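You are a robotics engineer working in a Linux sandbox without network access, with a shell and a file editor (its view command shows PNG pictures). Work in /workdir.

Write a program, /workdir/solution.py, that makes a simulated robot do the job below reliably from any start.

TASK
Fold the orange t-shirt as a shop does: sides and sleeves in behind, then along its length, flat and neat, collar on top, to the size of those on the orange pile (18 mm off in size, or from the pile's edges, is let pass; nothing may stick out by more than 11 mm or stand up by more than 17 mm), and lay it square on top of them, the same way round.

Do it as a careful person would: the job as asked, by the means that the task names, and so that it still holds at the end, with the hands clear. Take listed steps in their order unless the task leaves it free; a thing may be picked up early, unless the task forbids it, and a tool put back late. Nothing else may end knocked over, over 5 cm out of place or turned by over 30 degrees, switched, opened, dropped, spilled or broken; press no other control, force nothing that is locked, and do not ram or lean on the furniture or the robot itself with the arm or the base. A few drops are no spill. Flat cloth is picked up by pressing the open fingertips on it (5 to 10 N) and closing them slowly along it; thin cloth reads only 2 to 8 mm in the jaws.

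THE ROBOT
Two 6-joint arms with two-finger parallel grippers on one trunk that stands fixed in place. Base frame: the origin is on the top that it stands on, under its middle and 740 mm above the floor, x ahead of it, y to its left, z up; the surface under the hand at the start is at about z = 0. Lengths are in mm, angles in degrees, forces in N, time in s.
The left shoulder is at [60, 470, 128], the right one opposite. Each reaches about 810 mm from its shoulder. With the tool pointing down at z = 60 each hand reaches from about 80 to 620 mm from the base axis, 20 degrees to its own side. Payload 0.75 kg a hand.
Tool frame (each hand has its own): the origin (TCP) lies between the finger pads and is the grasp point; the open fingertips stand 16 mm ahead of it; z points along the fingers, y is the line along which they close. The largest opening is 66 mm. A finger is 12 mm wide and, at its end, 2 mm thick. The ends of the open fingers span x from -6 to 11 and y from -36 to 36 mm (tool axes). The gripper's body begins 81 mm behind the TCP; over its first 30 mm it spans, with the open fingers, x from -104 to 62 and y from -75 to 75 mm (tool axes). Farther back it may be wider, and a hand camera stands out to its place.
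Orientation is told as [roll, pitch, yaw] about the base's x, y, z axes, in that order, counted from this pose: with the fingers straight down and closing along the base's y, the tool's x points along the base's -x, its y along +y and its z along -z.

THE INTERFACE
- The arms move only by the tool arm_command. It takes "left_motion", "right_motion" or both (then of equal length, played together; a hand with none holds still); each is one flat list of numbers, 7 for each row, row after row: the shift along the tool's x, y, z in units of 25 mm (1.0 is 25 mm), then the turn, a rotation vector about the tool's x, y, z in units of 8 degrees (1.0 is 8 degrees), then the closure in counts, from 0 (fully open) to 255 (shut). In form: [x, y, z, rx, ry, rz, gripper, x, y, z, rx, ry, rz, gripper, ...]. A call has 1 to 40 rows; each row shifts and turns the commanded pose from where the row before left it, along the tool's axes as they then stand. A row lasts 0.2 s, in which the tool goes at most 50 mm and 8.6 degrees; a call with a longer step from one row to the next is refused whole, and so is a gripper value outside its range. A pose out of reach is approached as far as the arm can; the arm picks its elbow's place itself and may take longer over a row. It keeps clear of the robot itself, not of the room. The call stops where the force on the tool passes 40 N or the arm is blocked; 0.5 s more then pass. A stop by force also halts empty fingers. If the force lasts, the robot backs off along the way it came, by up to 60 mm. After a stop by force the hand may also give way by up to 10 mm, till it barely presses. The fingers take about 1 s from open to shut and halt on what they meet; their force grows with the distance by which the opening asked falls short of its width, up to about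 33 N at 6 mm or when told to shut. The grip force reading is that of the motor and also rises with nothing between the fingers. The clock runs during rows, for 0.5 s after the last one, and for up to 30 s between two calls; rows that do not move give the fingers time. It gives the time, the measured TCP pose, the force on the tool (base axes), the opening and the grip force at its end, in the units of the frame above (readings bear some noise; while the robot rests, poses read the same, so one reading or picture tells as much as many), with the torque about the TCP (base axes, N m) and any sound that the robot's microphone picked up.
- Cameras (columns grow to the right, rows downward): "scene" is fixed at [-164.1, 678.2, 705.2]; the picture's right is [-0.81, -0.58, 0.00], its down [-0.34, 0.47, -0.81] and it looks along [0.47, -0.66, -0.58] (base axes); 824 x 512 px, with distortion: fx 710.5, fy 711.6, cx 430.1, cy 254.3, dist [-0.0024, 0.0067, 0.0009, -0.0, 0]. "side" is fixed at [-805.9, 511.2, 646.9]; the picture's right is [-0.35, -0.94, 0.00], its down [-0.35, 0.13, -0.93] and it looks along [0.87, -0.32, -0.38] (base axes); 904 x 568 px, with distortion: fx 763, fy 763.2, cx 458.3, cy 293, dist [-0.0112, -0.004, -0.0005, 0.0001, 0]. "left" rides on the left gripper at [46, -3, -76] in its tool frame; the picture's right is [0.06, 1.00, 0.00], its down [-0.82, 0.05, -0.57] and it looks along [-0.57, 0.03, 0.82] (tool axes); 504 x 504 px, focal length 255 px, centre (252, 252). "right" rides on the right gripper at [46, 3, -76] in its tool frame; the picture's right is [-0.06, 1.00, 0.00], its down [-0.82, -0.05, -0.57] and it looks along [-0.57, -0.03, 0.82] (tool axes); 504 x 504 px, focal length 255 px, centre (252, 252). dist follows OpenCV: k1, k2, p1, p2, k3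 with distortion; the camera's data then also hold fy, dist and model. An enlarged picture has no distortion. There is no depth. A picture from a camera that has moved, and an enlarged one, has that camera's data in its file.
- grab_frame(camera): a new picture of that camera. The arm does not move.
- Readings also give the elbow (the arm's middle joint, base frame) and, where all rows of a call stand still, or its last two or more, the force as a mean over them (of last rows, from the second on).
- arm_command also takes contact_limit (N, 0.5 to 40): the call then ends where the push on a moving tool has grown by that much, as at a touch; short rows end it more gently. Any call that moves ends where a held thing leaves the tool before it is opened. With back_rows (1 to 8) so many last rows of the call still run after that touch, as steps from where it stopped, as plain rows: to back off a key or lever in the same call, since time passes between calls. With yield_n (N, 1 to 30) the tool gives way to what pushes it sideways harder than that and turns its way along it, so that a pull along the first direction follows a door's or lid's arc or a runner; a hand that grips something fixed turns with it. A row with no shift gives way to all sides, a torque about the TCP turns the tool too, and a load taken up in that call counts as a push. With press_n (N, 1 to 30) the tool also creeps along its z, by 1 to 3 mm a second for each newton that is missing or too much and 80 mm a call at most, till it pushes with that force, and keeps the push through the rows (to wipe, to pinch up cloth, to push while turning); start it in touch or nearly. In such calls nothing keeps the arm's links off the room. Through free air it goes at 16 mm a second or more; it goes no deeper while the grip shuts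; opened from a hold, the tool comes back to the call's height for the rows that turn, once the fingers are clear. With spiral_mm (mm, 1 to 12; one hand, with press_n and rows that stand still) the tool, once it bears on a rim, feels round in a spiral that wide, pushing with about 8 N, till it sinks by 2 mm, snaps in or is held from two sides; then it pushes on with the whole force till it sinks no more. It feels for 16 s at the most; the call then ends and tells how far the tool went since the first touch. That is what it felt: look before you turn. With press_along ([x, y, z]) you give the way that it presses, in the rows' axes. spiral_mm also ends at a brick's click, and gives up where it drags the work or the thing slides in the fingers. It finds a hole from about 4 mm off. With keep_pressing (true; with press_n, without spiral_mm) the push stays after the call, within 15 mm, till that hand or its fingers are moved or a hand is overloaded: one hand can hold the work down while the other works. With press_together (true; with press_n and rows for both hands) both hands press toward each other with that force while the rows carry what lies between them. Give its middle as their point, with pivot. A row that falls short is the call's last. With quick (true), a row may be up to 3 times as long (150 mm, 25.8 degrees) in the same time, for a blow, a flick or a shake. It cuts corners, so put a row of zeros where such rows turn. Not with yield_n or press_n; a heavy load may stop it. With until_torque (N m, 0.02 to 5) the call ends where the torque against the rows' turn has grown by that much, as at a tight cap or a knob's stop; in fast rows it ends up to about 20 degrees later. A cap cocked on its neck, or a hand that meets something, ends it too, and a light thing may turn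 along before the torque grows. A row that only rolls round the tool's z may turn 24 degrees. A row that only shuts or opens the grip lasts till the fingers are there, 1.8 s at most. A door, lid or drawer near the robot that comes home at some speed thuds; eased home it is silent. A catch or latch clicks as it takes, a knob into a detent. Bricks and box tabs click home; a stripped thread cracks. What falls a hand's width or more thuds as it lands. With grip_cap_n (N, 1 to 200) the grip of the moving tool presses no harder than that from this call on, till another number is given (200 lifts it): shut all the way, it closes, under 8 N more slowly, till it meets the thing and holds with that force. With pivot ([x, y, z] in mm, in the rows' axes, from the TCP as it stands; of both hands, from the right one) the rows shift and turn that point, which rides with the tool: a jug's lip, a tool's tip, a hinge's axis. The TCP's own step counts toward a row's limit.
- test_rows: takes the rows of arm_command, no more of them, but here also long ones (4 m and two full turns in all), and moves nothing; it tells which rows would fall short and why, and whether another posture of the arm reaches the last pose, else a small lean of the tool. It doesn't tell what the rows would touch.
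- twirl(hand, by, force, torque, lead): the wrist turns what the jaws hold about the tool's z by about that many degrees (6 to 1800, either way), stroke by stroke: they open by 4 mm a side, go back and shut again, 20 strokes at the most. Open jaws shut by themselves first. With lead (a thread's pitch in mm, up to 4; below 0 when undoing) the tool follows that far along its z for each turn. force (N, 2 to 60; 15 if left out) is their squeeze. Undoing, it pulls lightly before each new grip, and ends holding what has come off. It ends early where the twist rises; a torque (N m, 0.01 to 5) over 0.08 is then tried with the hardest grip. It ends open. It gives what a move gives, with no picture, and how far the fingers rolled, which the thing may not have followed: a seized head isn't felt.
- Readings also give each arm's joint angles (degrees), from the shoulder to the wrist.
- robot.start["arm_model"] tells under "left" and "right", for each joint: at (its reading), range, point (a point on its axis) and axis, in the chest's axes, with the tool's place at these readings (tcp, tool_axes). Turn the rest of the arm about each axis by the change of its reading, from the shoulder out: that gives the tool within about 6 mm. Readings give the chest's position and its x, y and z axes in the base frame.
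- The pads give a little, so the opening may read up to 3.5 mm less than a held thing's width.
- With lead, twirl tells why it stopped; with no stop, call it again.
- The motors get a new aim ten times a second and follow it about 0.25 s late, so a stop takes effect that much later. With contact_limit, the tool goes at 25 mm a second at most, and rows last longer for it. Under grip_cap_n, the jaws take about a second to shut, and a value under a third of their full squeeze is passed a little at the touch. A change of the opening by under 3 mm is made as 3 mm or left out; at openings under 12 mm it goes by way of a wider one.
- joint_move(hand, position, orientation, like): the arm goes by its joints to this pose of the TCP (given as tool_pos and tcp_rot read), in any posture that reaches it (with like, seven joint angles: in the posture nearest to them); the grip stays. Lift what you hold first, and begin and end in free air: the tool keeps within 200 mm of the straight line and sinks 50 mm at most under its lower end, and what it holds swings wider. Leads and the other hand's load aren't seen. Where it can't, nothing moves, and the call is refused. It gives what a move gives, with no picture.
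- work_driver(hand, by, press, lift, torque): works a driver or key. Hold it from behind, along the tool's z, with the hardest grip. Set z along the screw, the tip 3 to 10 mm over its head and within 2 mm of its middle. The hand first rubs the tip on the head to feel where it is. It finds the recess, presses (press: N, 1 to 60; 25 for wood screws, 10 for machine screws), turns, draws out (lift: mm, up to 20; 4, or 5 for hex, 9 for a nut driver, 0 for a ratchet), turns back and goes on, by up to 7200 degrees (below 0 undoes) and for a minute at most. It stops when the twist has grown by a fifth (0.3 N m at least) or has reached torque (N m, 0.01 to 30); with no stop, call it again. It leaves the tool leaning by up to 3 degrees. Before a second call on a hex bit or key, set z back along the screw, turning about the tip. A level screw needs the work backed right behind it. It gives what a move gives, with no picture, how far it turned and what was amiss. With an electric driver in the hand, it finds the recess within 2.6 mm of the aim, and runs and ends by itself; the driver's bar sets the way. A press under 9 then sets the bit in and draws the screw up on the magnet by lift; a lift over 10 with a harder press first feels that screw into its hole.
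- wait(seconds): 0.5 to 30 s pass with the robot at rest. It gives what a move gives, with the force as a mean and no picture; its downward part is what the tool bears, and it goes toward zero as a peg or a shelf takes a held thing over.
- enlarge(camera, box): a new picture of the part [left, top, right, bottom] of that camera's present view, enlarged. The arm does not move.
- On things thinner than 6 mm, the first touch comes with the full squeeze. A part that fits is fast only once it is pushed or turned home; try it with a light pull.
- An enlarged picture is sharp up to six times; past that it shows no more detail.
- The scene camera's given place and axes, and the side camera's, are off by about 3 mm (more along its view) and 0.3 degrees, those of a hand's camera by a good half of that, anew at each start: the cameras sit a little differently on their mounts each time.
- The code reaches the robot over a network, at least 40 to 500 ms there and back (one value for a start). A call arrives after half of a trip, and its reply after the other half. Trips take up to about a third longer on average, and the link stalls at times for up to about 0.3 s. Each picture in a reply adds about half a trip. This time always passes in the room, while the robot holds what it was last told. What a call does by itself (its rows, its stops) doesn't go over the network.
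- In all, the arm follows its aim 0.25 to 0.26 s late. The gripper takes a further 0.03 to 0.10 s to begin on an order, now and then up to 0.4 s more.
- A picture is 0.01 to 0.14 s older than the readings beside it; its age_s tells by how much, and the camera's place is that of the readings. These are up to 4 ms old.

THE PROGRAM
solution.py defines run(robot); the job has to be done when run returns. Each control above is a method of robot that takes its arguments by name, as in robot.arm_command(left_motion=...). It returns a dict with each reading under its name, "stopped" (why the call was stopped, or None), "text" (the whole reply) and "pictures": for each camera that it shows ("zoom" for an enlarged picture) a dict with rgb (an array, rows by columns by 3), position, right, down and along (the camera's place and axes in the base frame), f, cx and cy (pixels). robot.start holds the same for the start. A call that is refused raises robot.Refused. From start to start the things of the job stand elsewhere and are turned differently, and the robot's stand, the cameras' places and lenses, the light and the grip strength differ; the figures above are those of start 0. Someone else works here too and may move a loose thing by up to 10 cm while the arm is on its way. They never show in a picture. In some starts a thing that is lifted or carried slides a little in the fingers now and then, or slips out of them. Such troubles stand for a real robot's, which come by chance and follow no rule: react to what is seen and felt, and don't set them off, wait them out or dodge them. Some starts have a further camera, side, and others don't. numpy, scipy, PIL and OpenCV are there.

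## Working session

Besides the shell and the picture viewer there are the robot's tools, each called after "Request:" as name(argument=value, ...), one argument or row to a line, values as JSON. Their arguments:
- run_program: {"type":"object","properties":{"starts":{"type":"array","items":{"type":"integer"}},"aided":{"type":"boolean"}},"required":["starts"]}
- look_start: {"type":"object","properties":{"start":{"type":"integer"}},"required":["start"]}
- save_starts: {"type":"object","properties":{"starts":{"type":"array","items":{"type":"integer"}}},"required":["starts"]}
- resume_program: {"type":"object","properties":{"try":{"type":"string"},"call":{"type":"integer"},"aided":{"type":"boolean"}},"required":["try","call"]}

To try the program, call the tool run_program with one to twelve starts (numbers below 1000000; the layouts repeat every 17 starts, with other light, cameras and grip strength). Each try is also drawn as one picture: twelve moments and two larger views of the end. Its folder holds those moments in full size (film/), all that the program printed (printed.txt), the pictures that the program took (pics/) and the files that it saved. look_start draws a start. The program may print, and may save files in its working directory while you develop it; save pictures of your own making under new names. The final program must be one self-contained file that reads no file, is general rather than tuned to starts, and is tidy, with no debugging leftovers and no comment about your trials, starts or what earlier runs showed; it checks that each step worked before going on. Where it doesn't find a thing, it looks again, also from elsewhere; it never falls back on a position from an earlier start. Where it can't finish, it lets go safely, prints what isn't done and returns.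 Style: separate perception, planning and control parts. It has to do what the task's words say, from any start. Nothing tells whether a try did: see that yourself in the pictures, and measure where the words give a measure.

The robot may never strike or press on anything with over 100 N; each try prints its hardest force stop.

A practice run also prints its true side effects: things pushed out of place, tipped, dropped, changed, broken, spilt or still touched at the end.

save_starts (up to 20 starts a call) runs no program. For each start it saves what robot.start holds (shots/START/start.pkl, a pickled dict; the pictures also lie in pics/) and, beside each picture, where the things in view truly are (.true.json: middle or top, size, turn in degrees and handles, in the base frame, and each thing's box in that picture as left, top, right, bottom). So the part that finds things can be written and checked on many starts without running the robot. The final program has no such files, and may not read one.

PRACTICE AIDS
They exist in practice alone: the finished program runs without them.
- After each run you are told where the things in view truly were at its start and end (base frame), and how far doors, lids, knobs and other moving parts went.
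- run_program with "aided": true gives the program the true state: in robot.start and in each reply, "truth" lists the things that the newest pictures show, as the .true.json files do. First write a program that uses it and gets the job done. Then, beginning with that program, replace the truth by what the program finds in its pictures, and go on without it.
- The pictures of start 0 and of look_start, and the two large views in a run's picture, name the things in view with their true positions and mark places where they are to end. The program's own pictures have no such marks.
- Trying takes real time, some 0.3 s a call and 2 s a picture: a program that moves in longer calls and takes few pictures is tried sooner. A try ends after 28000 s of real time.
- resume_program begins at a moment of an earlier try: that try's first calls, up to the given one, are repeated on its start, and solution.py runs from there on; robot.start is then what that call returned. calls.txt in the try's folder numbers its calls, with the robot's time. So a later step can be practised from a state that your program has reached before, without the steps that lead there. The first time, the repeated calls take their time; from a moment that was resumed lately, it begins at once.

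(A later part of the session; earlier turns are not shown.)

```bash
cd /workdir && cat src/30_map.py src/35_pile.py src/40_shirt.py
```

```text
# =============================================================================
# Perception: the cloth from above
# =============================================================================

TABLE_GRID = Grid((-250.0, -700.0), (850.0, 700.0), 2.0)
# The part of a hand camera's picture that the open fingers leave free.
CLEAR_OF_FINGERS = np.array([(2, 2), (501, 2), (501, 218), (337, 184), (324, 228), (398, 450), (398, 501),
                             (96, 501), (96, 450), (181, 222), (174, 189), (2, 228)], np.int32)
HAND_WINDOW = cv2.fillPoly(np.zeros((504, 504), np.uint8), [CLEAR_OF_FINGERS], 1)


class TopView:
    """Several views merged on a horizontal plane: where there is cloth, and what it looks like."""

    def __init__(self, views, grid=TABLE_GRID, z=3.0, pile=None):
        self.grid, self.views = grid, views
        points = at_height(grid.points(), z)
        self.rgb = np.zeros(grid.shape + (3,), np.uint8)
        self.detail, cloth, bare = np.zeros((3,) + grid.shape, np.float32)
        self.seen = np.zeros(grid.shape, bool)
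        for view in views:
            orange, usable = is_orange(view.rgb), usable_pixels(view, pile)
            pixels = view.project(points).astype(np.float32)
            layers = np.dstack([orange & usable, ~orange & ~is_dark(view.rgb) & usable, usable]).astype(np.float32)
            is_cloth, is_bare, is_seen = np.moveaxis(cv2.remap(layers, pixels, None, cv2.INTER_LINEAR), -1, 0)
            sight = view.position - points
            detail = view.focal[0] * sight[..., 2] ** 2 / norm(sight) ** 3 * (is_seen > 0.5)
            detail *= np.where(is_cloth + is_bare > 0.5, 1.0, 0.3)
            cloth += is_cloth * detail ** 2
            bare += is_bare * detail ** 2
            better = detail > self.detail
            self.rgb[better] = cv2.remap(view.rgb, pixels, None, cv2.INTER_LINEAR)[better]
            self.detail[better] = detail[better]
        self.seen = self.detail > 0
        self.orange = cloth > 1.5 * bare
        self.cloth = ndimage.binary_fill_holes(grid.morph(self.orange, cv2.MORPH_CLOSE, 3))
        self.mask = largest_patch(self.cloth)


def usable_pixels(view, pile):
    """The pixels of a view that neither the fingers nor the pile fill."""
    usable = HAND_WINDOW.copy() if view.name in HANDS and view.whole else np.ones(view.rgb.shape[:2], np.uint8)
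    if pile is not None:
        solid = np.concatenate([at_height(pile.corners(14), z) for z in (0.0, 44.0)])
        if ((solid - view.position) @ view.axes[:, 2] > 20).all():
            cv2.fillConvexPoly(usable, cv2.convexHull(view.project(solid).astype(np.int32)), 0)
    return usable > 0


def largest_patch(mask):
    labels, count = ndimage.label(mask)
    return labels == 1 + np.bincount(labels.ravel())[1:].argmax() if count else mask



def find_table(views):
    """The table top as a convex, anticlockwise polygon: what has the colour of the ground before the robot."""
    grid = Grid((-350.0, -850.0), (1000.0, 850.0), 6.0)
    x, y = np.moveaxis(grid.points(), -1, 0)
    before_robot = (x > 80) & (x < 450) & (np.abs(y) < 350)
    votes, seen = np.zeros(grid.shape), np.zeros(grid.shape)
    for view in views:
        rgb = view.top_down(cv2.GaussianBlur(view.rgb, (0, 0), 1.2), grid, 0.0)
        free = HAND_WINDOW & ~cv2.dilate(is_orange(view.rgb).astype(np.uint8), np.ones((7, 7), np.uint8))
        free = view.top_down(free * 255, grid, 0.0) > 250
        sample = free & before_robot & ~is_dark(rgb)
        if sample.sum() > 500:
            shade = np.log(rgb + 4.0).mean(-1)
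            tint = np.log(rgb + 4.0) - shade[..., None]
            votes += free & (norm(tint - np.median(tint[sample], 0)) < 0.045) & (np.abs(shade - np.median(shade[sample])) < 0.55)
            seen += free
    top = largest_patch(grid.morph(votes > 0.55 * seen, cv2.MORPH_OPEN, 20))
    hull = cv2.convexHull(grid.points()[top].astype(np.float32))
    return cv2.approxPolyDP(hull, 10.0, True)[:, 0].astype(float)


# =============================================================================
# Perception: the print and the pile
# =============================================================================

DISC_RADIUS = 47.0                           # the print: a pale disc with a dark eye ...
TEXT_BELOW_DISC, TEXT_SIZE = 80.0, (26.0, 150.0)   # ... and a line of text on the side away from the collar


def find_disc(rgb, grid):
    """Where a top-down picture shows the printed disc most clearly: its middle and a score up to 1."""
    orange, value = is_orange(rgb), rgb.max(-1).astype(np.float32)
    if not orange.any():
        return None, 0.0
    pale = ~orange & (value > 0.8 * np.median(value[orange]))
    reach = int((DISC_RADIUS + 18) / grid.step)
    radius = norm(np.stack(np.mgrid[-reach:reach + 1, -reach:reach + 1], -1)) * grid.step

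    def share(mask, inner, outer):
        ring = ((radius >= inner) & (radius < outer)).astype(np.float32)
        return cv2.filter2D(mask.astype(np.float32), -1, ring / ring.sum(), borderType=cv2.BORDER_CONSTANT)

    score = (share(pale, 20, DISC_RADIUS) * share(orange, DISC_RADIUS, DISC_RADIUS + 16)
             * (0.3 + 0.7 * share(~pale, 0, 12)))
    best = np.unravel_index(score.argmax(), grid.shape)
    return grid.to_table(best[::-1]), float(score[best])


def print_direction(rgb, grid, disc):
    """The unit vector from the text to the disc, which points at the collar, and how clear the text is."""
    orange = is_orange(rgb)
    pale = (~orange & (rgb.max(-1) > 0.8 * np.median(rgb.max(-1)[orange]))).astype(np.float32)
    angles = np.arange(0.0, 360.0, 1.0)
    ahead = heading(angles)[:, None, None]

    def band(mask, first, last):
        down = np.arange(first, last + 1, 3.0)[:, None, None]
        across = np.linspace(-0.5, 0.5, 40)[:, None] * TEXT_SIZE[1]
        return grid.sample(mask, disc - down * ahead + across * left_of(ahead)).mean((1, 2))

    near, far = TEXT_BELOW_DISC - TEXT_SIZE[0] / 2, TEXT_BELOW_DISC + TEXT_SIZE[0] / 2
    score = band(pale, near, far) * band(orange, near - 14, near - 2) * (0.5 + 0.5 * band(orange, far + 2, far + 8))
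    score = ndimage.gaussian_filter1d(score, 2.0, mode="wrap")
    return heading(angles[score.argmax()]), float(score.max())


@dataclass
class Pile(Box):
    """The top shirt of the pile; `ahead` points at its collar."""
    height: float = 0.0


def measure_pile(views, near, height=40.0):
    """The folded shirt that lies uppermost near a place, from its print and its outline; None if it isn't seen."""
    grid = Grid(near - 230.0, near + 230.0, 1.5)
    sightings = []
    for view in views:
        disc, score = find_disc(view.top_down(view.rgb, grid, height), grid)
        if score > 0.55:
            sight = at_height(disc, height) - view.position
            sightings.append((view, unit(sight), view.focal[0] * sight[2] ** 2 / norm(sight) ** 3))
    if not sightings:
        return None
    seen, rays, weights = (list(part) for part in zip(*sightings))
    rays, weights, origins = np.array(rays), np.array(weights) ** 2, np.array([view.position for view in seen])
    across_ray = np.eye(3) - rays[:, :, None] * rays[:, None]
    trust = weights / weights.max()
    for _ in range(6):
        prior = np.diag([0.0, 0.0, 0.01])
        middle = np.linalg.solve(np.einsum("n,nij->ij", trust, across_ray) + prior,
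                                 np.einsum("n,nij,nj->i", trust, across_ray, origins) + prior[2] * height)
        miss = norm(np.einsum("nij,nj->ni", across_ray, middle - origins))
        trust = weights / weights.max() / (1 + (miss / 3.0) ** 2)
    best = [seen[k] for k in np.argsort(-trust)[:5]]
    directions = [print_direction(view.top_down(view.rgb, grid, middle[2]), grid, middle[:2]) for view in best]
    ahead = unit(sum(direction * score ** 2 for direction, score in directions))
    pile = Pile(middle[:2], ahead, 0.0, 0.0, middle[2])
    slants = np.array([edge_lines(view, pile)[1:, 1] for view in best])
    if np.isfinite(slants).any():
        pile.ahead = heading(bearing(ahead) + 0.6 * np.nanmedian(slants))
    reaches = np.fmin.reduce([edge_lines(view, pile)[:, 0] for view in best])
    if np.isnan(reaches).any():
        reaches = np.fmin.reduce([edge_lines(view, pile)[:, 0] for view in seen])
    if np.isnan(reaches).any():
        return None
    pile.centre = pile.point((reaches[0] - reaches[1]) / 2, (reaches[2] - reaches[3]) / 2)
    pile.length, pile.width = reaches.reshape(2, 2).sum(1)
    return pile


def edge_lines(view, pile):
    """The cloth's edges ahead of, behind, left and right of the pile's middle: how far out, and how slanted."""
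    grid = Grid(pile.centre - 200.0, pile.centre + 200.0, 1.0)
    rgb = view.top_down(view.rgb, grid, pile.height - 10.0)
    orange = is_orange(rgb)
    bare = ~orange & ~is_dark(rgb)
    out, aside = np.arange(175.0, 80.0, -1.0), np.linspace(-75.0, 75.0, 31)
    lines = np.full((4, 2), np.nan)
    for line, way in zip(lines, (pile.ahead, -pile.ahead, left_of(pile.ahead), -left_of(pile.ahead))):
        spots = pile.centre + out[:, None, None] * way + aside[:, None] * left_of(way)
        edge = (grid.sample(orange, spots) > 0.5).argmax(0)
        clear = (edge > 5) & (grid.sample(bare, spots)[edge - 5, np.arange(len(aside))] > 0.5)
        if clear.sum() > 15:
            line[:] = np.percentile(out[edge[clear]], 90), -np.degrees(np.polyfit(aside[clear], out[edge[clear]], 1)[0])
    return lines


def find_pile_and_shirt(views):
    """The middle of the pile (the squarest patch of cloth with the print on it) and the places that the rest covers."""
    grid = Grid((-250.0, -750.0), (900.0, 750.0), 3.0)
    top = TopView(views, grid, 25.0)
    labels, count = ndimage.label(grid.morph(top.cloth, cv2.MORPH_OPEN, 9))
    patches = [labels == label for label in range(1, count + 1) if np.sum(labels == label) * grid.step ** 2 > 8000]

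    def pile_likeness(patch):
        _, sides, _ = cv2.minAreaRect(np.argwhere(patch).astype(np.float32))
        near = grid.morph(patch, cv2.MORPH_DILATE, 20)
        return patch.sum() / np.prod(sides) + find_disc(top.rgb * near[..., None], grid)[1]

    if len(patches) < 2:
        return None
    patches.sort(key=pile_likeness)
    return grid.points()[patches[-1]].mean(0), grid.points()[max(patches[:-1], key=np.sum)]


# =============================================================================
# Perception: the shirt's shape
# =============================================================================

# One half of the flat shirt, as (along, across) from its middle; `along` runs towards the collar.
HEM_CORNER, ARMPIT, CUFF = np.array([-237.0, 170.0]), np.array([28.0, 170.0]), np.array([17.0, 206.0])
SLEEVE_TIP, SHOULDER_END, NECK_POINT = np.array([108.0, 264.0]), np.array([190.0, 149.0]), np.array([237.0, 56.0])
HALF_PATTERN = np.array([HEM_CORNER, ARMPIT, CUFF, SLEEVE_TIP, SHOULDER_END, NECK_POINT, (226.0, 32.0), (222.0, 10.0)])
DISC_ALONG = 112.0
SHIRT_LENGTH = NECK_POINT[0] - HEM_CORNER[0]


def both_halves(half):
    """A closed, anticlockwise polygon from its left half, given from the hem up."""
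    return np.vstack([half * [1, -1], half[::-1]])


def mirrored(point, side):
    return np.asarray(point) * [1, side]


class Outline:
    """Evenly spaced points round an anticlockwise polygon, with their outward normals."""
    STEP = 4.0

    def __init__(self, polygon):
        ring = np.vstack([polygon, polygon[:1]])
        self.points = resample(ring, max(int(norm(np.diff(ring, axis=0)).sum() / self.STEP), 12))[:-1]
        self.normals = -left_of(unit(np.roll(self.points, -2, 0) - np.roll(self.points, 2, 0)))

    @classmethod
    def of(cls, top, mask=None):
        """The outline of the cloth in a top view; `real` tells where its edge was seen."""
        mask = top.mask if mask is None else mask
        contour = max(cv2.findContours(mask.astype(np.uint8), cv2.RETR_EXTERNAL, cv2.CHAIN_APPROX_NONE)[0], key=len)
        polygon = ndimage.gaussian_filter1d(top.grid.to_table(contour[:, 0]), 1.0, axis=0, mode="wrap")
        outline = cls(polygon if cv2.contourArea(polygon.astype(np.float32), True) > 0 else polygon[::-1])
        outline.points += outline.normals * top.grid.step / 2
        outline.real = top.grid.sample(top.seen, outline.points + 7 * outline.normals) > 0.5
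        return outline

    def sharpness(self, reach=24.0):
        """By how many degrees the outline turns round each point, and the direction in which that corner points."""
        steps = int(reach / self.STEP)
        before = unit(self.points - np.roll(self.points, steps, 0))
        after = unit(np.roll(self.points, -steps, 0) - self.points)
        return wrap(bearing(after) - bearing(before)), -left_of(unit(before + after))


PATTERN_POLYGON = both_halves(HALF_PATTERN)
PATTERN = Outline(PATTERN_POLYGON)
_along, _across = PATTERN.points.T
PARTS = {"whole": np.ones(len(_along), bool), "collar": _along > SHOULDER_END[0], "hem": _along < HEM_CORNER[0] + 90}
for _side in (1, -1):
    PARTS["sleeve", _side] = (_side * _across > HEM_CORNER[1] + 8)
    PARTS["side", _side] = (np.abs(_side * _across - HEM_CORNER[1]) < 1) & (_along < ARMPIT[0])


class PatternMatcher:
    """Lays the pattern of the flat shirt, or a part of it, on an outline."""

    def __init__(self, top):
        self.top = top
        self.outline = Outline.of(top)
        self.points, self.normals = self.outline.points[self.outline.real], self.outline.normals[self.outline.real]
        self.tree = cKDTree(np.hstack([self.points, 22.0 * self.normals]))

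    def nearest(self, frame, part):
        """For the pattern's points: their places, the outline's like points, and how far off these are."""
        places, normals = frame.point(*PATTERN.points[part].T), PATTERN.normals[part] @ frame.axes()
        distance, index = self.tree.query(np.hstack([places, 22.0 * normals]))
        return places, index, distance

    def support(self, frame, part, tolerance=9.0):
        """The share of a part of the pattern that the outline follows."""
        return np.mean(self.nearest(frame, PARTS[part])[2] < tolerance)

    def refine(self, frame, part):
        for scale in (14, 10, 8, 6, 5, 5):
            places, index, distance = self.nearest(frame, PARTS[part])
            weight = 1 / (1 + (distance / scale) ** 2)
            normals, lever = self.normals[index], left_of(places - frame.centre) / 200.0
            slopes = np.column_stack([normals, np.sum(normals * lever, 1)]) * weight[:, None]
            misses = np.sum((self.points[index] - places) * normals, 1) * weight
            step = np.linalg.solve(slopes.T @ slopes + 0.05 * np.eye(3), slopes.T @ misses)
            frame = shirt_frame(frame.centre + step[:2], bearing(frame.ahead) + np.degrees(step[2] / 200.0))
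        return frame

    def guesses(self, part, count=10):
        """Places of the pattern that many pairs of like edges vote for."""
        model, facing = PATTERN.points[PARTS[part]][::2], bearing(PATTERN.normals[PARTS[part]][::2])
        middle = model.mean(0)
        grid = Grid(self.points.min(0) - 300, self.points.max(0) + 300, 8.0)
        peaks = []
        for angle in np.arange(0.0, 360.0, 4.0):
            axes = shirt_frame(np.zeros(2), angle).axes()
            seen, known = np.nonzero(np.abs(wrap(bearing(self.normals)[:, None] - facing - angle)) < 14)
            column, row = np.round(grid.to_pixels(self.points[seen] - (model[known] - middle) @ axes)).astype(int).T
            keep = (np.minimum(row, column) >= 0) & (row < grid.shape[0]) & (column < grid.shape[1])
            votes = np.bincount(row[keep] * grid.shape[1] + column[keep], minlength=np.prod(grid.shape))
            votes = cv2.GaussianBlur(votes.reshape(grid.shape).astype(np.float32), (0, 0), 0.9)
            best = np.unravel_index(votes.argmax(), grid.shape)
            peaks.append((votes[best], shirt_frame(grid.to_table(best[::-1]) - middle @ axes, angle)))
        chosen = []
        for _, frame in sorted(peaks, key=lambda peak: -peak[0]):
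            if all(frame.ahead @ other.ahead < 0.985 for other in chosen):
                chosen.append(frame)
        return chosen[:count]

    def fit(self, part):
        """The place of the shirt that suits a part of its pattern best, and the share of that part that is borne out."""
        frames = [self.refine(frame, part) for frame in self.guesses(part)]
        best = max(frames, key=lambda frame: self.support(frame, part) + 0.5 * self.support(frame, "whole"))
        return best, self.support(best, part)

    def edge_near(self, frame, point):
        """A point of the pattern on the table, shifted as the outline round it is."""
        around = norm(PATTERN.points - point) < 55
        places, index, distance = self.nearest(frame, around)
        weight = 1 / (1 + (distance / 12.0) ** 2)
        slopes = self.normals[index] * weight[:, None]
        misses = np.sum((self.points[index] - places) * self.normals[index], 1) * weight
        return frame.point(*point) + np.linalg.solve(slopes.T @ slopes + 0.3 * np.eye(2), slopes.T @ misses)

    def face_up(self, frame):
        """Whether the print shows where it would on a shirt that lies so with its front up."""
        top = self.top
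        printed = top.grid.morph(top.mask, cv2.MORPH_ERODE, 5) & ~top.orange
        offset = frame.local(top.grid.points()[printed]) - [DISC_ALONG, 0.0]
        on_disc = norm(offset) < DISC_RADIUS + 15
        on_text = (np.abs(offset + [TEXT_BELOW_DISC, 0.0]) < np.array(TEXT_SIZE) / 2 + 12).all(1)
        in_place = np.sum(on_disc | on_text)
        return in_place * top.grid.step ** 2 > 500 and in_place > 0.7 * len(offset)


def shirt_frame(centre, angle):
    return Box(centre, heading(angle), SHIRT_LENGTH, 2 * HEM_CORNER[1])
```

```bash
cd /workdir && cat src/50_armplan.py src/52_routes.py src/55_site.py
```

```text
# =============================================================================
# Planning: arm motions
# =============================================================================

# Spheres (x, y, z, radius) that cover a hand, in its tool frame.
HAND_SPHERES = np.array([(0, 0, -50, 32), (0, 50, -98, 30), (0, -50, -98, 30), (-74, 0, -112, 33),
                         (32, 0, -100, 30), (0, 0, -145, 45), (0, 0, -200, 45)], float)
ARM_RADII = np.r_[HAND_SPHERES[:, 3], [42.0] * 4]
# Spheres that cover the camera post between the arms and the arms' feet.
STAND_SPHERES = np.array([(0, 0, 10, 52), (0, 0, 70, 45)] + [(-0.2 * (z - 70), 0, z, 30) for z in range(120, 760, 40)]
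                         + [(60, side * 470, z, radius) for side in (1, -1) for z, radius in ((-30, 115), (80, 75), (160, 55))],
                         float)
IMPOSSIBLE = 1e4                             # the cost of a pose that can't be had
TILT_STEP = 7.5
TILTS = TILT_STEP * np.stack(np.mgrid[-18:19, -18:19], -1)


def hand_spheres(tcp, axes):
    return tcp[..., None, :] + HAND_SPHERES[:, :3] @ np.swapaxes(axes, -1, -2)


def sphere_gap(centres, radii, other_centres, other_radii):
    gaps = norm(centres[..., :, None, :] - other_centres[..., None, :, :]) - radii[:, None] - other_radii
    return gaps.min((-1, -2))


def clearance(tcp, axes, floor=0.0):
    """The gap between a hand's body and the table or the robot's stand."""
    centres = hand_spheres(tcp, axes)
    stand = sphere_gap(centres, HAND_SPHERES[:, 3], STAND_SPHERES[:, :3], STAND_SPHERES[:, 3])
    return np.minimum(stand, (centres[..., 1:, 2] - HAND_SPHERES[1:, 3]).min(-1) - floor)


def arm_spheres(hand, tcp, axes):
    """The middles of the spheres that cover a hand and its forearm."""
    elbow, wrist = arm_points(hand, inverse(hand, tcp, axes))[:2]
    forearm = wrist[..., None, :] + np.array([[0.2], [0.45], [0.7], [0.95]]) * (elbow - wrist)[..., None, :]
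    return np.concatenate([hand_spheres(tcp, axes), forearm], -2)


def arms_gap(first, second):
    return sphere_gap(first, ARM_RADII, second, ARM_RADII)


def leaned(tilt, spin):
    """Tool axes: turned by `spin` about the vertical, then the fingers swung towards the `tilt` vector."""
    tilt = np.asarray(tilt, float)
    swing = from_rotvec(at_height(-left_of(tilt), 0.0).reshape(-1, 3)).reshape(tilt.shape[:-1] + (3, 3))
    return swing @ turn(2, spin) @ TOOL_DOWN


def tilt_and_spin(axes):
    pointing = axes[:, 2]
    tilt = unit(pointing[:2]) * np.degrees(np.arccos(np.clip(-pointing[2], -1, 1)))
    return tilt, bearing(-(TOOL_DOWN @ leaned(tilt, 0.0).T @ axes)[:2, 0])


@dataclass
class Path:
    """Tool poses, close enough together to be joined by straight steps."""
    tcp: np.ndarray
    axes: np.ndarray

    def __add__(self, other):
        return Path(np.concatenate([self.tcp, other.tcp]), np.concatenate([self.axes, other.axes]))

    def at(self, index):
        """The poses at fractional indices."""
        low = np.clip(np.floor(index).astype(int), 0, len(self.tcp) - 2)
        part = (index - low)[:, None]
        twist = to_rotvec(np.swapaxes(self.axes[low], 1, 2) @ self.axes[low + 1])
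        return Path(self.tcp[low] * (1 - part) + self.tcp[low + 1] * part, self.axes[low] @ from_rotvec(twist * part))

    def stretched(self, count):
        return self.at(np.linspace(0, len(self.tcp) - 1, count))

    def effort(self, speed, turning):
        """The rows that each step takes at these limits."""
        twist = to_rotvec(np.swapaxes(self.axes[:-1], 1, 2) @ self.axes[1:])
        return np.maximum(norm(np.diff(self.tcp, axis=0)) / speed, norm(twist) / turning)


def straight_path(*poses):
    return Path(np.array([pose[0] for pose in poses]), np.array([pose[1] for pose in poses]))


def wrist_reach(joints):
    """How far the wrist is out from the shoulder's upright axis."""
    return (UPPER_ARM * np.sin(np.radians(joints[..., 1] + ARM_KINK))
            + FOREARM * np.sin(np.radians(joints[..., 1] + joints[..., 2])))


def free_path(hand, start, goal, floor=70.0):
    """A move through the air by the joints, raised where it would dip or graze the stand."""
    share = np.linspace(0.0, 1.0, 31)[:, None]
    first, last = inverse(hand, *start), inverse(hand, *goal)
    lowest = min(floor, start[0][2], goal[0][2]) - 2.0
    wanted = min(15.0, clearance(*start) - 1, clearance(*goal) - 1)
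    best = None
    for draw_in in (0.0, 10.0, 20.0, 30.0, 45.0):
        joints = first + (last - first) * share + np.sin(np.pi * share) * [0, -draw_in, 0.4 * draw_in, 0, 0, 0]
        path = Path(*forward(hand, joints))
        slack = min(path.tcp[:, 2].min() - lowest, clearance(path.tcp, path.axes).min() - wanted,
                    wrist_reach(joints).min() - 60.0)
        if best is None or slack > best[0]:
            best = slack, path
        if slack >= 0:
            break
    return best[1]


def carry_path(hand, tips, spins, first_tilt, last_tilt=None, wish=None, partner=None):
    """Tool poses that put the fingertips along `tips`, leaning no more than reach and room demand.

    Returns the path and its cost, which is above IMPOSSIBLE where some pose can't be had.
    """
    count = len(tips)
    spins = np.broadcast_to(spins, (count,))
    axes = leaned(TILTS, 0.0) @ (TOOL_DOWN @ turn(2, spins) @ TOOL_DOWN)[:, None, None]
    tcp = tips[:, None, None] - TIP * axes[..., 2]
    slack = joint_slack(inverse(hand, tcp, axes))
    wish = np.zeros((count, 2)) if wish is None else np.broadcast_to(wish, (count, 2))
    cost = (norm(TILTS - wish[:, None, None]) / 45.0) ** 2 + 0.02 * np.maximum(10 - slack, 0) ** 2 + IMPOSSIBLE * (slack < 0)
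    able = slack >= 0
    gap = np.zeros(slack.shape)
    gap[able] = clearance(tcp[able], axes[able])
    if partner is not None:
        others = arm_spheres(OTHER[hand], partner.tcp, partner.axes)[np.nonzero(able)[0]]
        gap[able] = np.minimum(gap[able], arms_gap(arm_spheres(hand, tcp[able], axes[able]), others) - 10)
    cost += 0.02 * np.maximum(18 - gap, 0) ** 2 + IMPOSSIBLE * (gap < 0)
    for end, tilt in ((0, first_tilt), (-1, last_tilt)):
        if tilt is not None:
            cost[end] = 100.0 * norm(TILTS - tilt) ** 2
            cost[end] -= cost[end].min()
    near = np.mgrid[-2:3, -2:3]
    penalty = 0.12 * (near ** 2).sum(0) ** 1.5
    for k in range(1, count):
        cost[k] += ndimage.grey_erosion(cost[k - 1], structure=-penalty, mode="constant", cval=1e9)
    cell = np.array(np.unravel_index(cost[-1].argmin(), TILTS.shape[:2]))
    total, chosen = cost[-1].min(), [TILTS[tuple(cell)]]
    for k in range(count - 2, -1, -1):
        around = np.pad(cost[k], 2, constant_values=1e9)[cell[0]:cell[0] + 5, cell[1]:cell[1] + 5] + penalty
        cell = cell + np.unravel_index(around.argmin(), (5, 5)) - 2
        chosen.append(TILTS[tuple(cell)])
    tilts = ndimage.gaussian_filter1d(np.array(chosen[::-1]), 1.0, axis=0, mode="nearest")
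    tilts[0] = first_tilt
    if last_tilt is not None:
        tilts[-1] = last_tilt
    axes = leaned(tilts, spins)
    return Path(tips - TIP * axes[..., 2], axes), total


@dataclass
class Pinch:
    """A place to pinch, and the bearing along which the fingers should close, give or take `leeway`."""
    point: np.ndarray
    closing: float
    leeway: float = 45.0

    def options(self, hand):
        """Ways to set both fingertips down there, as (cost, tilt, spin): the best for each way round the hand."""
        off, flip, lean = (part.ravel() for part in np.meshgrid(
            np.linspace(-self.leeway, self.leeway, 2 * int(np.ceil(self.leeway / 7.5)) + 1), [0.0, 180.0],
            np.arange(-60.0, 61.0, TILT_STEP / 2)))
        spin = wrap(self.closing - 90.0 + off + flip)
        tilt = heading(spin) * lean[:, None]
        axes = leaned(tilt, spin)
        tcp = self.point - TIP * axes[..., 2]
        joints = inverse(hand, tcp, axes)
        slack = np.minimum(joint_slack(joints), joint_slack(inverse(hand, tcp + 50 * UP, axes)))
        gap = clearance(tcp, axes, self.point[2])
        cost = ((lean / 25.0) ** 2 + (off / 30.0) ** 2 + (joints[:, 5] / 120.0) ** 2
                + 0.02 * np.maximum(10 - slack, 0) ** 2 + 0.01 * np.maximum(18 - gap, 0) ** 2)
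        cost[(slack < 0) | (gap < 4)] = np.inf
        best = [np.where(flip == way, cost, np.inf).argmin() for way in (0.0, 180.0)]
        return sorted(((cost[k], tilt[k], spin[k]) for k in set(best) if np.isfinite(cost[k])), key=lambda option: option[0])

    def cost(self, hand):
        return min([option[0] for option in self.options(hand)], default=np.inf)


def plan_carry(routes, starts, turns, ends=None):
    """Paths for one or both hands along their fingertip routes, and the cost of them.

    `starts` gives each hand's possible first (cost, tilt, spin); `turns` is how far the cloth has turned at each point.
    """
    best = None, np.inf
    for order in itertools.permutations(routes):
        paths, total, partner = {}, 0.0, None
        for hand in order:
            found = None, np.inf
            for share, (cost, tilt, spin) in itertools.product((1.0, 0.5, 0.0), starts[hand]):
                cost = cost + (1 - share) * np.abs(turns).max()
                if cost < found[1] and (share == 1.0 or found[1] > IMPOSSIBLE / 50):
                    path, effort = carry_path(hand, routes[hand], spin + share * turns, tilt,
                                              wish=(ends or {}).get(hand), partner=partner)
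                    found = min(found, (path, cost + effort), key=lambda option: option[1])
            partner = paths[hand] = found[0]
            total += found[1]
        if total < best[1]:
            best = paths, total
        if best[1] < IMPOSSIBLE / 50:
            break
    return best


class Lookouts:
    """A stock of arm postures from which a hand's camera looks down on the table."""

    def __init__(self, calibration):
        self.stock = {}
        random = np.random.default_rng(0)
        for hand in HANDS:
            joints = random.uniform([-72, -28, 26, -60, 25, -160], [72, 55, 140, 60, 118, 160], (120000, 6))
            _, wrist, tcp, axes = arm_points(hand, joints)
            keep = ((tcp[:, 0] > 120) & (tcp[:, 0] < 520) & (tcp[:, 2] > 170) & (axes[:, 2, 2] < -0.4)
                    & (SIDE[hand] * tcp[:, 1] > 120) & (SIDE[hand] * tcp[:, 1] < 460) & (SIDE[hand] * wrist[:, 1] > 120)
                    & (wrist_reach(joints) > 140))
            joints, tcp, axes = joints[keep][:7000], tcp[keep][:7000], axes[keep][:7000]
            keep = clearance(tcp, axes) > 40
            self.stock[hand] = (joints[keep],) + calibration.camera_on_tool(hand, tcp[keep], axes[keep])

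    def quality(self, hand, points):
        """How well each posture sees each point: 0 is not at all, 1 is from straight above."""
        _, position, axes = self.stock[hand]
        sight = points - position[:, None]
        local = sight @ axes
        pixels = np.clip(local[..., :2] / np.maximum(local[..., 2:], 1.0) * 255.0 + 252.0, 0, 503).astype(int)
        window = cv2.erode(HAND_WINDOW, np.ones((13, 13), np.uint8))
        distance = norm(sight)
        return window[pixels[..., 1], pixels[..., 0]] * (0.5 - 0.5 * sight[..., 2] / distance) * (1 - distance / 5000)

    def choose(self, hand, points, seen, now, avoid=()):
        """The posture that adds most to what is `seen` of the points, and what is seen with it."""
        joints, quality = self.stock[hand][0], self.quality(hand, points)
        gain = np.maximum(quality, seen).mean(1) + 0.15 * quality.mean(1) - 1.5e-4 * np.abs(joints - now).max(1)
        for other in avoid:
            gain -= 0.3 * np.exp(-(norm((joints - other) * [1.5, 1.5, 1, 1.5, 1, 0.5]) / 50.0) ** 2)
        best = gain.argmax()
        return joints[best], np.maximum(quality[best], seen)



# =============================================================================
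# Planning: the fingertips' routes
# =============================================================================

INSET = 10.0                                 # how far inside its edge the cloth is pinched
HEM_GRIP = HEM_CORNER + [INSET, -INSET]
SLEEVE_GRIP = np.array([143.0, 196.0])
SHOULDER_GRIP = np.array([190.0, 125.0])


def hanging_depth(grip):
    """How far the shirt hangs down from a grip at one of its ends."""
    return SHIRT_LENGTH / 2 + abs(grip[0])


def laying_routes(tips, ends, way, depth, run_up=40.0, floor=0.0, lift=14, descent=10):
    """Routes that lift the cloth till it hangs free, then draw it along `way` while they lower it to `ends`.

    Returns the routes, and how far the line between the hands has turned at each of their points.
    """
    hands = list(tips)
    first, last = np.array([tips[hand] for hand in hands]), np.array([ends[hand] for hand in hands])
    top = last.mean(0) - at_height(way, 0.0) * (depth + run_up)
    top[2] = floor + depth + 35.0
    share = np.linspace(0.0, 1.0, lift + 1)
    middle = first.mean(0) + (top - first.mean(0)) * np.column_stack([share, share, np.sin(share * np.pi / 2)])
    middle = np.vstack([middle, np.linspace(top, last.mean(0), descent + 1)[1:]])
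    share = np.r_[ease(share * 1.15), np.ones(descent)]
    arm, final_arm = first[0] - first.mean(0), last[0] - last.mean(0)
    facing = SIDE[hands[0]] * 90.0
    turns = share * (wrap(bearing(final_arm) - facing) - wrap(bearing(arm) - facing)) * (len(hands) - 1)
    length = norm(arm[:2]) + share * (norm(final_arm[:2]) - norm(arm[:2]))
    arms = at_height(heading(bearing(arm) + turns) * length[:, None], arm[2] * (1 - share))
    return {hand: middle + sign * arms for hand, sign in zip(hands, (1, -1))}, turns


def folding_route(start, end, height, count=13):
    """An arch from a pinch to where that bit of cloth is to lie once it is folded over."""
    share = np.linspace(0.0, 1.0, count)[:, None]
    peak = 1 - np.sqrt((2 * share - 1) ** 2 + 0.04)
    return start + (end - start) * share + UP * height * (peak - peak[0]) / (peak.max() - peak[0])


# =============================================================================
# Planning: where to lay the cloth
# =============================================================================

class Reach:
    """How hard a place is for a hand: about the lean in degrees that it takes at the table, over 60 if it's too far."""
    HEIGHTS = np.arange(10.0, 611.0, 120.0)

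    def __init__(self):
        self.grid = Grid((-200.0, -700.0), (900.0, 700.0), 20.0)
        self.strain = np.array([self._layer(z) for z in self.HEIGHTS])

    def _layer(self, z):
        tips = at_height(self.grid.points(), z)
        outward = bearing(tips - SHOULDER["left"])
        most = np.interp(z, [10.0, 250.0, 450.0], [60.0, 95.0, 115.0])
        strain = np.full(self.grid.shape, np.nan)
        for lean, aside in itertools.product(np.linspace(0.0, most, 13), (0, -35, 35, -70, 70, 180)):
            todo = np.isnan(strain) & (norm(tips - SHOULDER["left"]) < 830)
            axes = leaned(heading(outward[todo] + aside) * lean, outward[todo])
            tcp = tips[todo] - TIP * axes[..., 2]
            able = joint_slack(inverse("left", tcp, axes) * [1, 1, 1, 1, 1, 0]) > 1.5
            able[able] = clearance(tcp[able], axes[able]) > 6
            strain[todo] = np.where(able, lean * 60.0 / most, np.nan)
        beyond = ndimage.distance_transform_edt(np.isnan(strain)) * self.grid.step
        return np.where(np.isnan(strain), 58.0 + 0.5 * beyond, strain)

    def __call__(self, hand, points):
        column, row = np.moveaxis(self.grid.to_pixels(points[..., :2] * [1, SIDE[hand]]), -1, 0)
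        level = (points[..., 2] - self.HEIGHTS[0]) / (self.HEIGHTS[1] - self.HEIGHTS[0])
        return ndimage.map_coordinates(self.strain, [level, row, column], order=1, mode="nearest")


class Placements:
    """Many ways to lay a frame on the table, to be costed all at once."""

    def __init__(self, step=14.0, angles=np.arange(0.0, 360.0, 7.5)):
        x, y, angle = (part.ravel() for part in np.meshgrid(np.arange(130.0, 590.0, step), np.arange(-252.0, 253.0, step), angles))
        self.centre, self.angle, self.ahead = np.column_stack([x, y]), angle, heading(angle)

    def points(self, local):
        """Points given as (along, across, height), for every placement."""
        along, across, height = np.asarray(local, float).T
        flat = self.centre[:, None] + along[:, None] * self.ahead[:, None] + across[:, None] * left_of(self.ahead)[:, None]
        return at_height(flat, height)

    def best(self, cost):
        index = cost.argmin()
        return shirt_frame(self.centre[index], self.angle[index]), cost[index]


class Site:
    """The free part of the table, and the best places on it for each job."""

    def __init__(self, table, pile, reach):
        self.table, self.pile, self.reach = table, pile, reach
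        self.grid = Grid((-400.0, -800.0), (1100.0, 800.0), 10.0)
        points = self.grid.points()
        self.to_edge = depth_inside(table, points)
        stand = [norm(points) - 48.0] + [norm(points - SHOULDER[hand][:2]) - 110.0 for hand in HANDS]
        self.to_things = np.min(stand + [-depth_inside(pile.corners(), points)], 0)
        self.placements = Placements()
        self._folding_cost = None

    def above(self, place, gap):
        """The point this far above whatever lies at a place."""
        on_pile = depth_inside(self.pile.corners(30.0), place) > 0
        return at_height(place, gap + on_pile * (self.pile.height + 6.0))

    def crowding(self, points, from_things, from_edge):
        """A cost for points that are nearer than this to things or to the table's edge."""
        near = np.maximum(from_things - self.grid.sample(self.to_things, points), 0).max(-1)
        over = np.maximum(from_edge - self.grid.sample(self.to_edge, points), 0).max(-1)
        return (near / 15.0) ** 2 + (over / 15.0) ** 2

    def strain(self, hand, local):
        return (self.reach(hand, self.placements.points(local)).max(1) / 40.0) ** 4

    def pair_strain(self, first, second):
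        """The strain of two hands on two sets of points, shared out the better way."""
        return np.min([self.strain(hand, first) + self.strain(OTHER[hand], second) for hand in HANDS], 0)

    def folding_cost(self):
        """How ill each placement of the flat shirt suits the folds."""
        if self._folding_cost is None:
            half = self.pile.width / 2
            cloth = np.vstack([PATTERN.points[::10], PATTERN_POLYGON, 0.8 * PATTERN.points[::16]])
            grips = np.array([mirrored(grip, side) for grip in (HEM_GRIP, SLEEVE_GRIP) for side in (1, -1)])
            cost = self.crowding(self.placements.points(at_height(cloth, 0.0)), 22.0, -20.0)
            cost += self.crowding(self.placements.points(at_height(grips, 0.0)), 45.0, 35.0)
            for side in (1, -1):
                cost += self.pair_strain(*([(along, side * across, 10), (along, side * (2 * half - across), 10)]
                                           for along, across in (HEM_GRIP, SLEEVE_GRIP)))
            hem = HEM_GRIP[0]
            cost += np.min([0.004 * pull + self.pair_strain(*(
                [(hem, across, 10), (-pull - 100 * (pull > 0), across, 240), (-hem - pull, across, 10)] for across in (80, -80)))
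                for pull in (0, 75, 150)], 0)
            self._folding_cost = cost
        return self._folding_cost

    def laying_cost(self, hand, grip, depth):
        """The cost of laying cloth that `hand` holds at `grip` and the other hand at its mirror image."""
        way = 1.0 if grip[0] >= 0 else -1.0
        cost = 0.0
        for who, side in ((hand, 1), (OTHER[hand], -1)):
            cost = cost + self.strain(who, [(grip[0] - way * part * depth, side * grip[1], 10 + part * depth) for part in (0, 0.5, 1)])
        left_hand_at = left_of(self.placements.ahead) * np.sign(grip[1]) * SIDE[hand]
        return cost + (np.maximum(np.abs(wrap(bearing(left_hand_at) - 90.0)) - 65.0, 0) / 10.0) ** 2

    def for_flat_shirt(self, hand, grip):
        """Where to lay the shirt when `hand` holds that point of its pattern."""
        return self.placements.best(self.folding_cost() + self.laying_cost(hand, grip, hanging_depth(grip)))

    def for_shaking_out(self, span, depth=330.0):
        """Where to lay cloth held at two far corners: their middle and the way to draw it."""
        half = span / 2
        cloth = [(0, across, 0) for across in np.linspace(-half, half, 7)]
        cloth += [(-part * depth, across * half, 0) for part in (0.35, 0.7, 1.0) for across in np.linspace(-1, 1, 5) * (1.05 - 0.45 * part)]
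        cost = self.crowding(self.placements.points(cloth), 10.0, 0.0) / 4
        cost += self.crowding(self.placements.points([(-0.55 * depth, across, 0) for across in (-190, 0, 190)]), 50.0, 60.0) / 2
        cost += self.pair_strain([(-60, 170, 10), (-270, 130, 10)], [(-60, -170, 10), (-270, -130, 10)])
        return self.placements.best(cost + np.minimum(*(self.laying_cost(hand, np.array([0.0, half]), depth) for hand in HANDS)))[0]

    def for_drawing_out(self, hand, length=560.0):
        """Where to draw out cloth that hangs from one hand: the place of its tail and the way to go."""
        run = length - 70.0
        cost = self.strain(hand, [(0, 0, length + 30), (run / 2, 0, length / 2), (run, 0, 80)]) / 2
        cost += self.strain(OTHER[hand], [(-20, 0, 10), (60, 60, 10), (60, -60, 10), (140, 0, 10)]) * 3
        cost += self.crowding(self.placements.points([(along, 0, 0) for along in (0, 80, 160)]), 110.0, 100.0) / 6
        cost += self.crowding(self.placements.points([(along, 0, 0) for along in np.linspace(200, run, 5)]), 50.0, 60.0) / 40
        cost += 2.0 * (1 - SIDE[hand] * self.placements.ahead[:, 1]) ** 2
        return self.placements.best(cost)[0]
```

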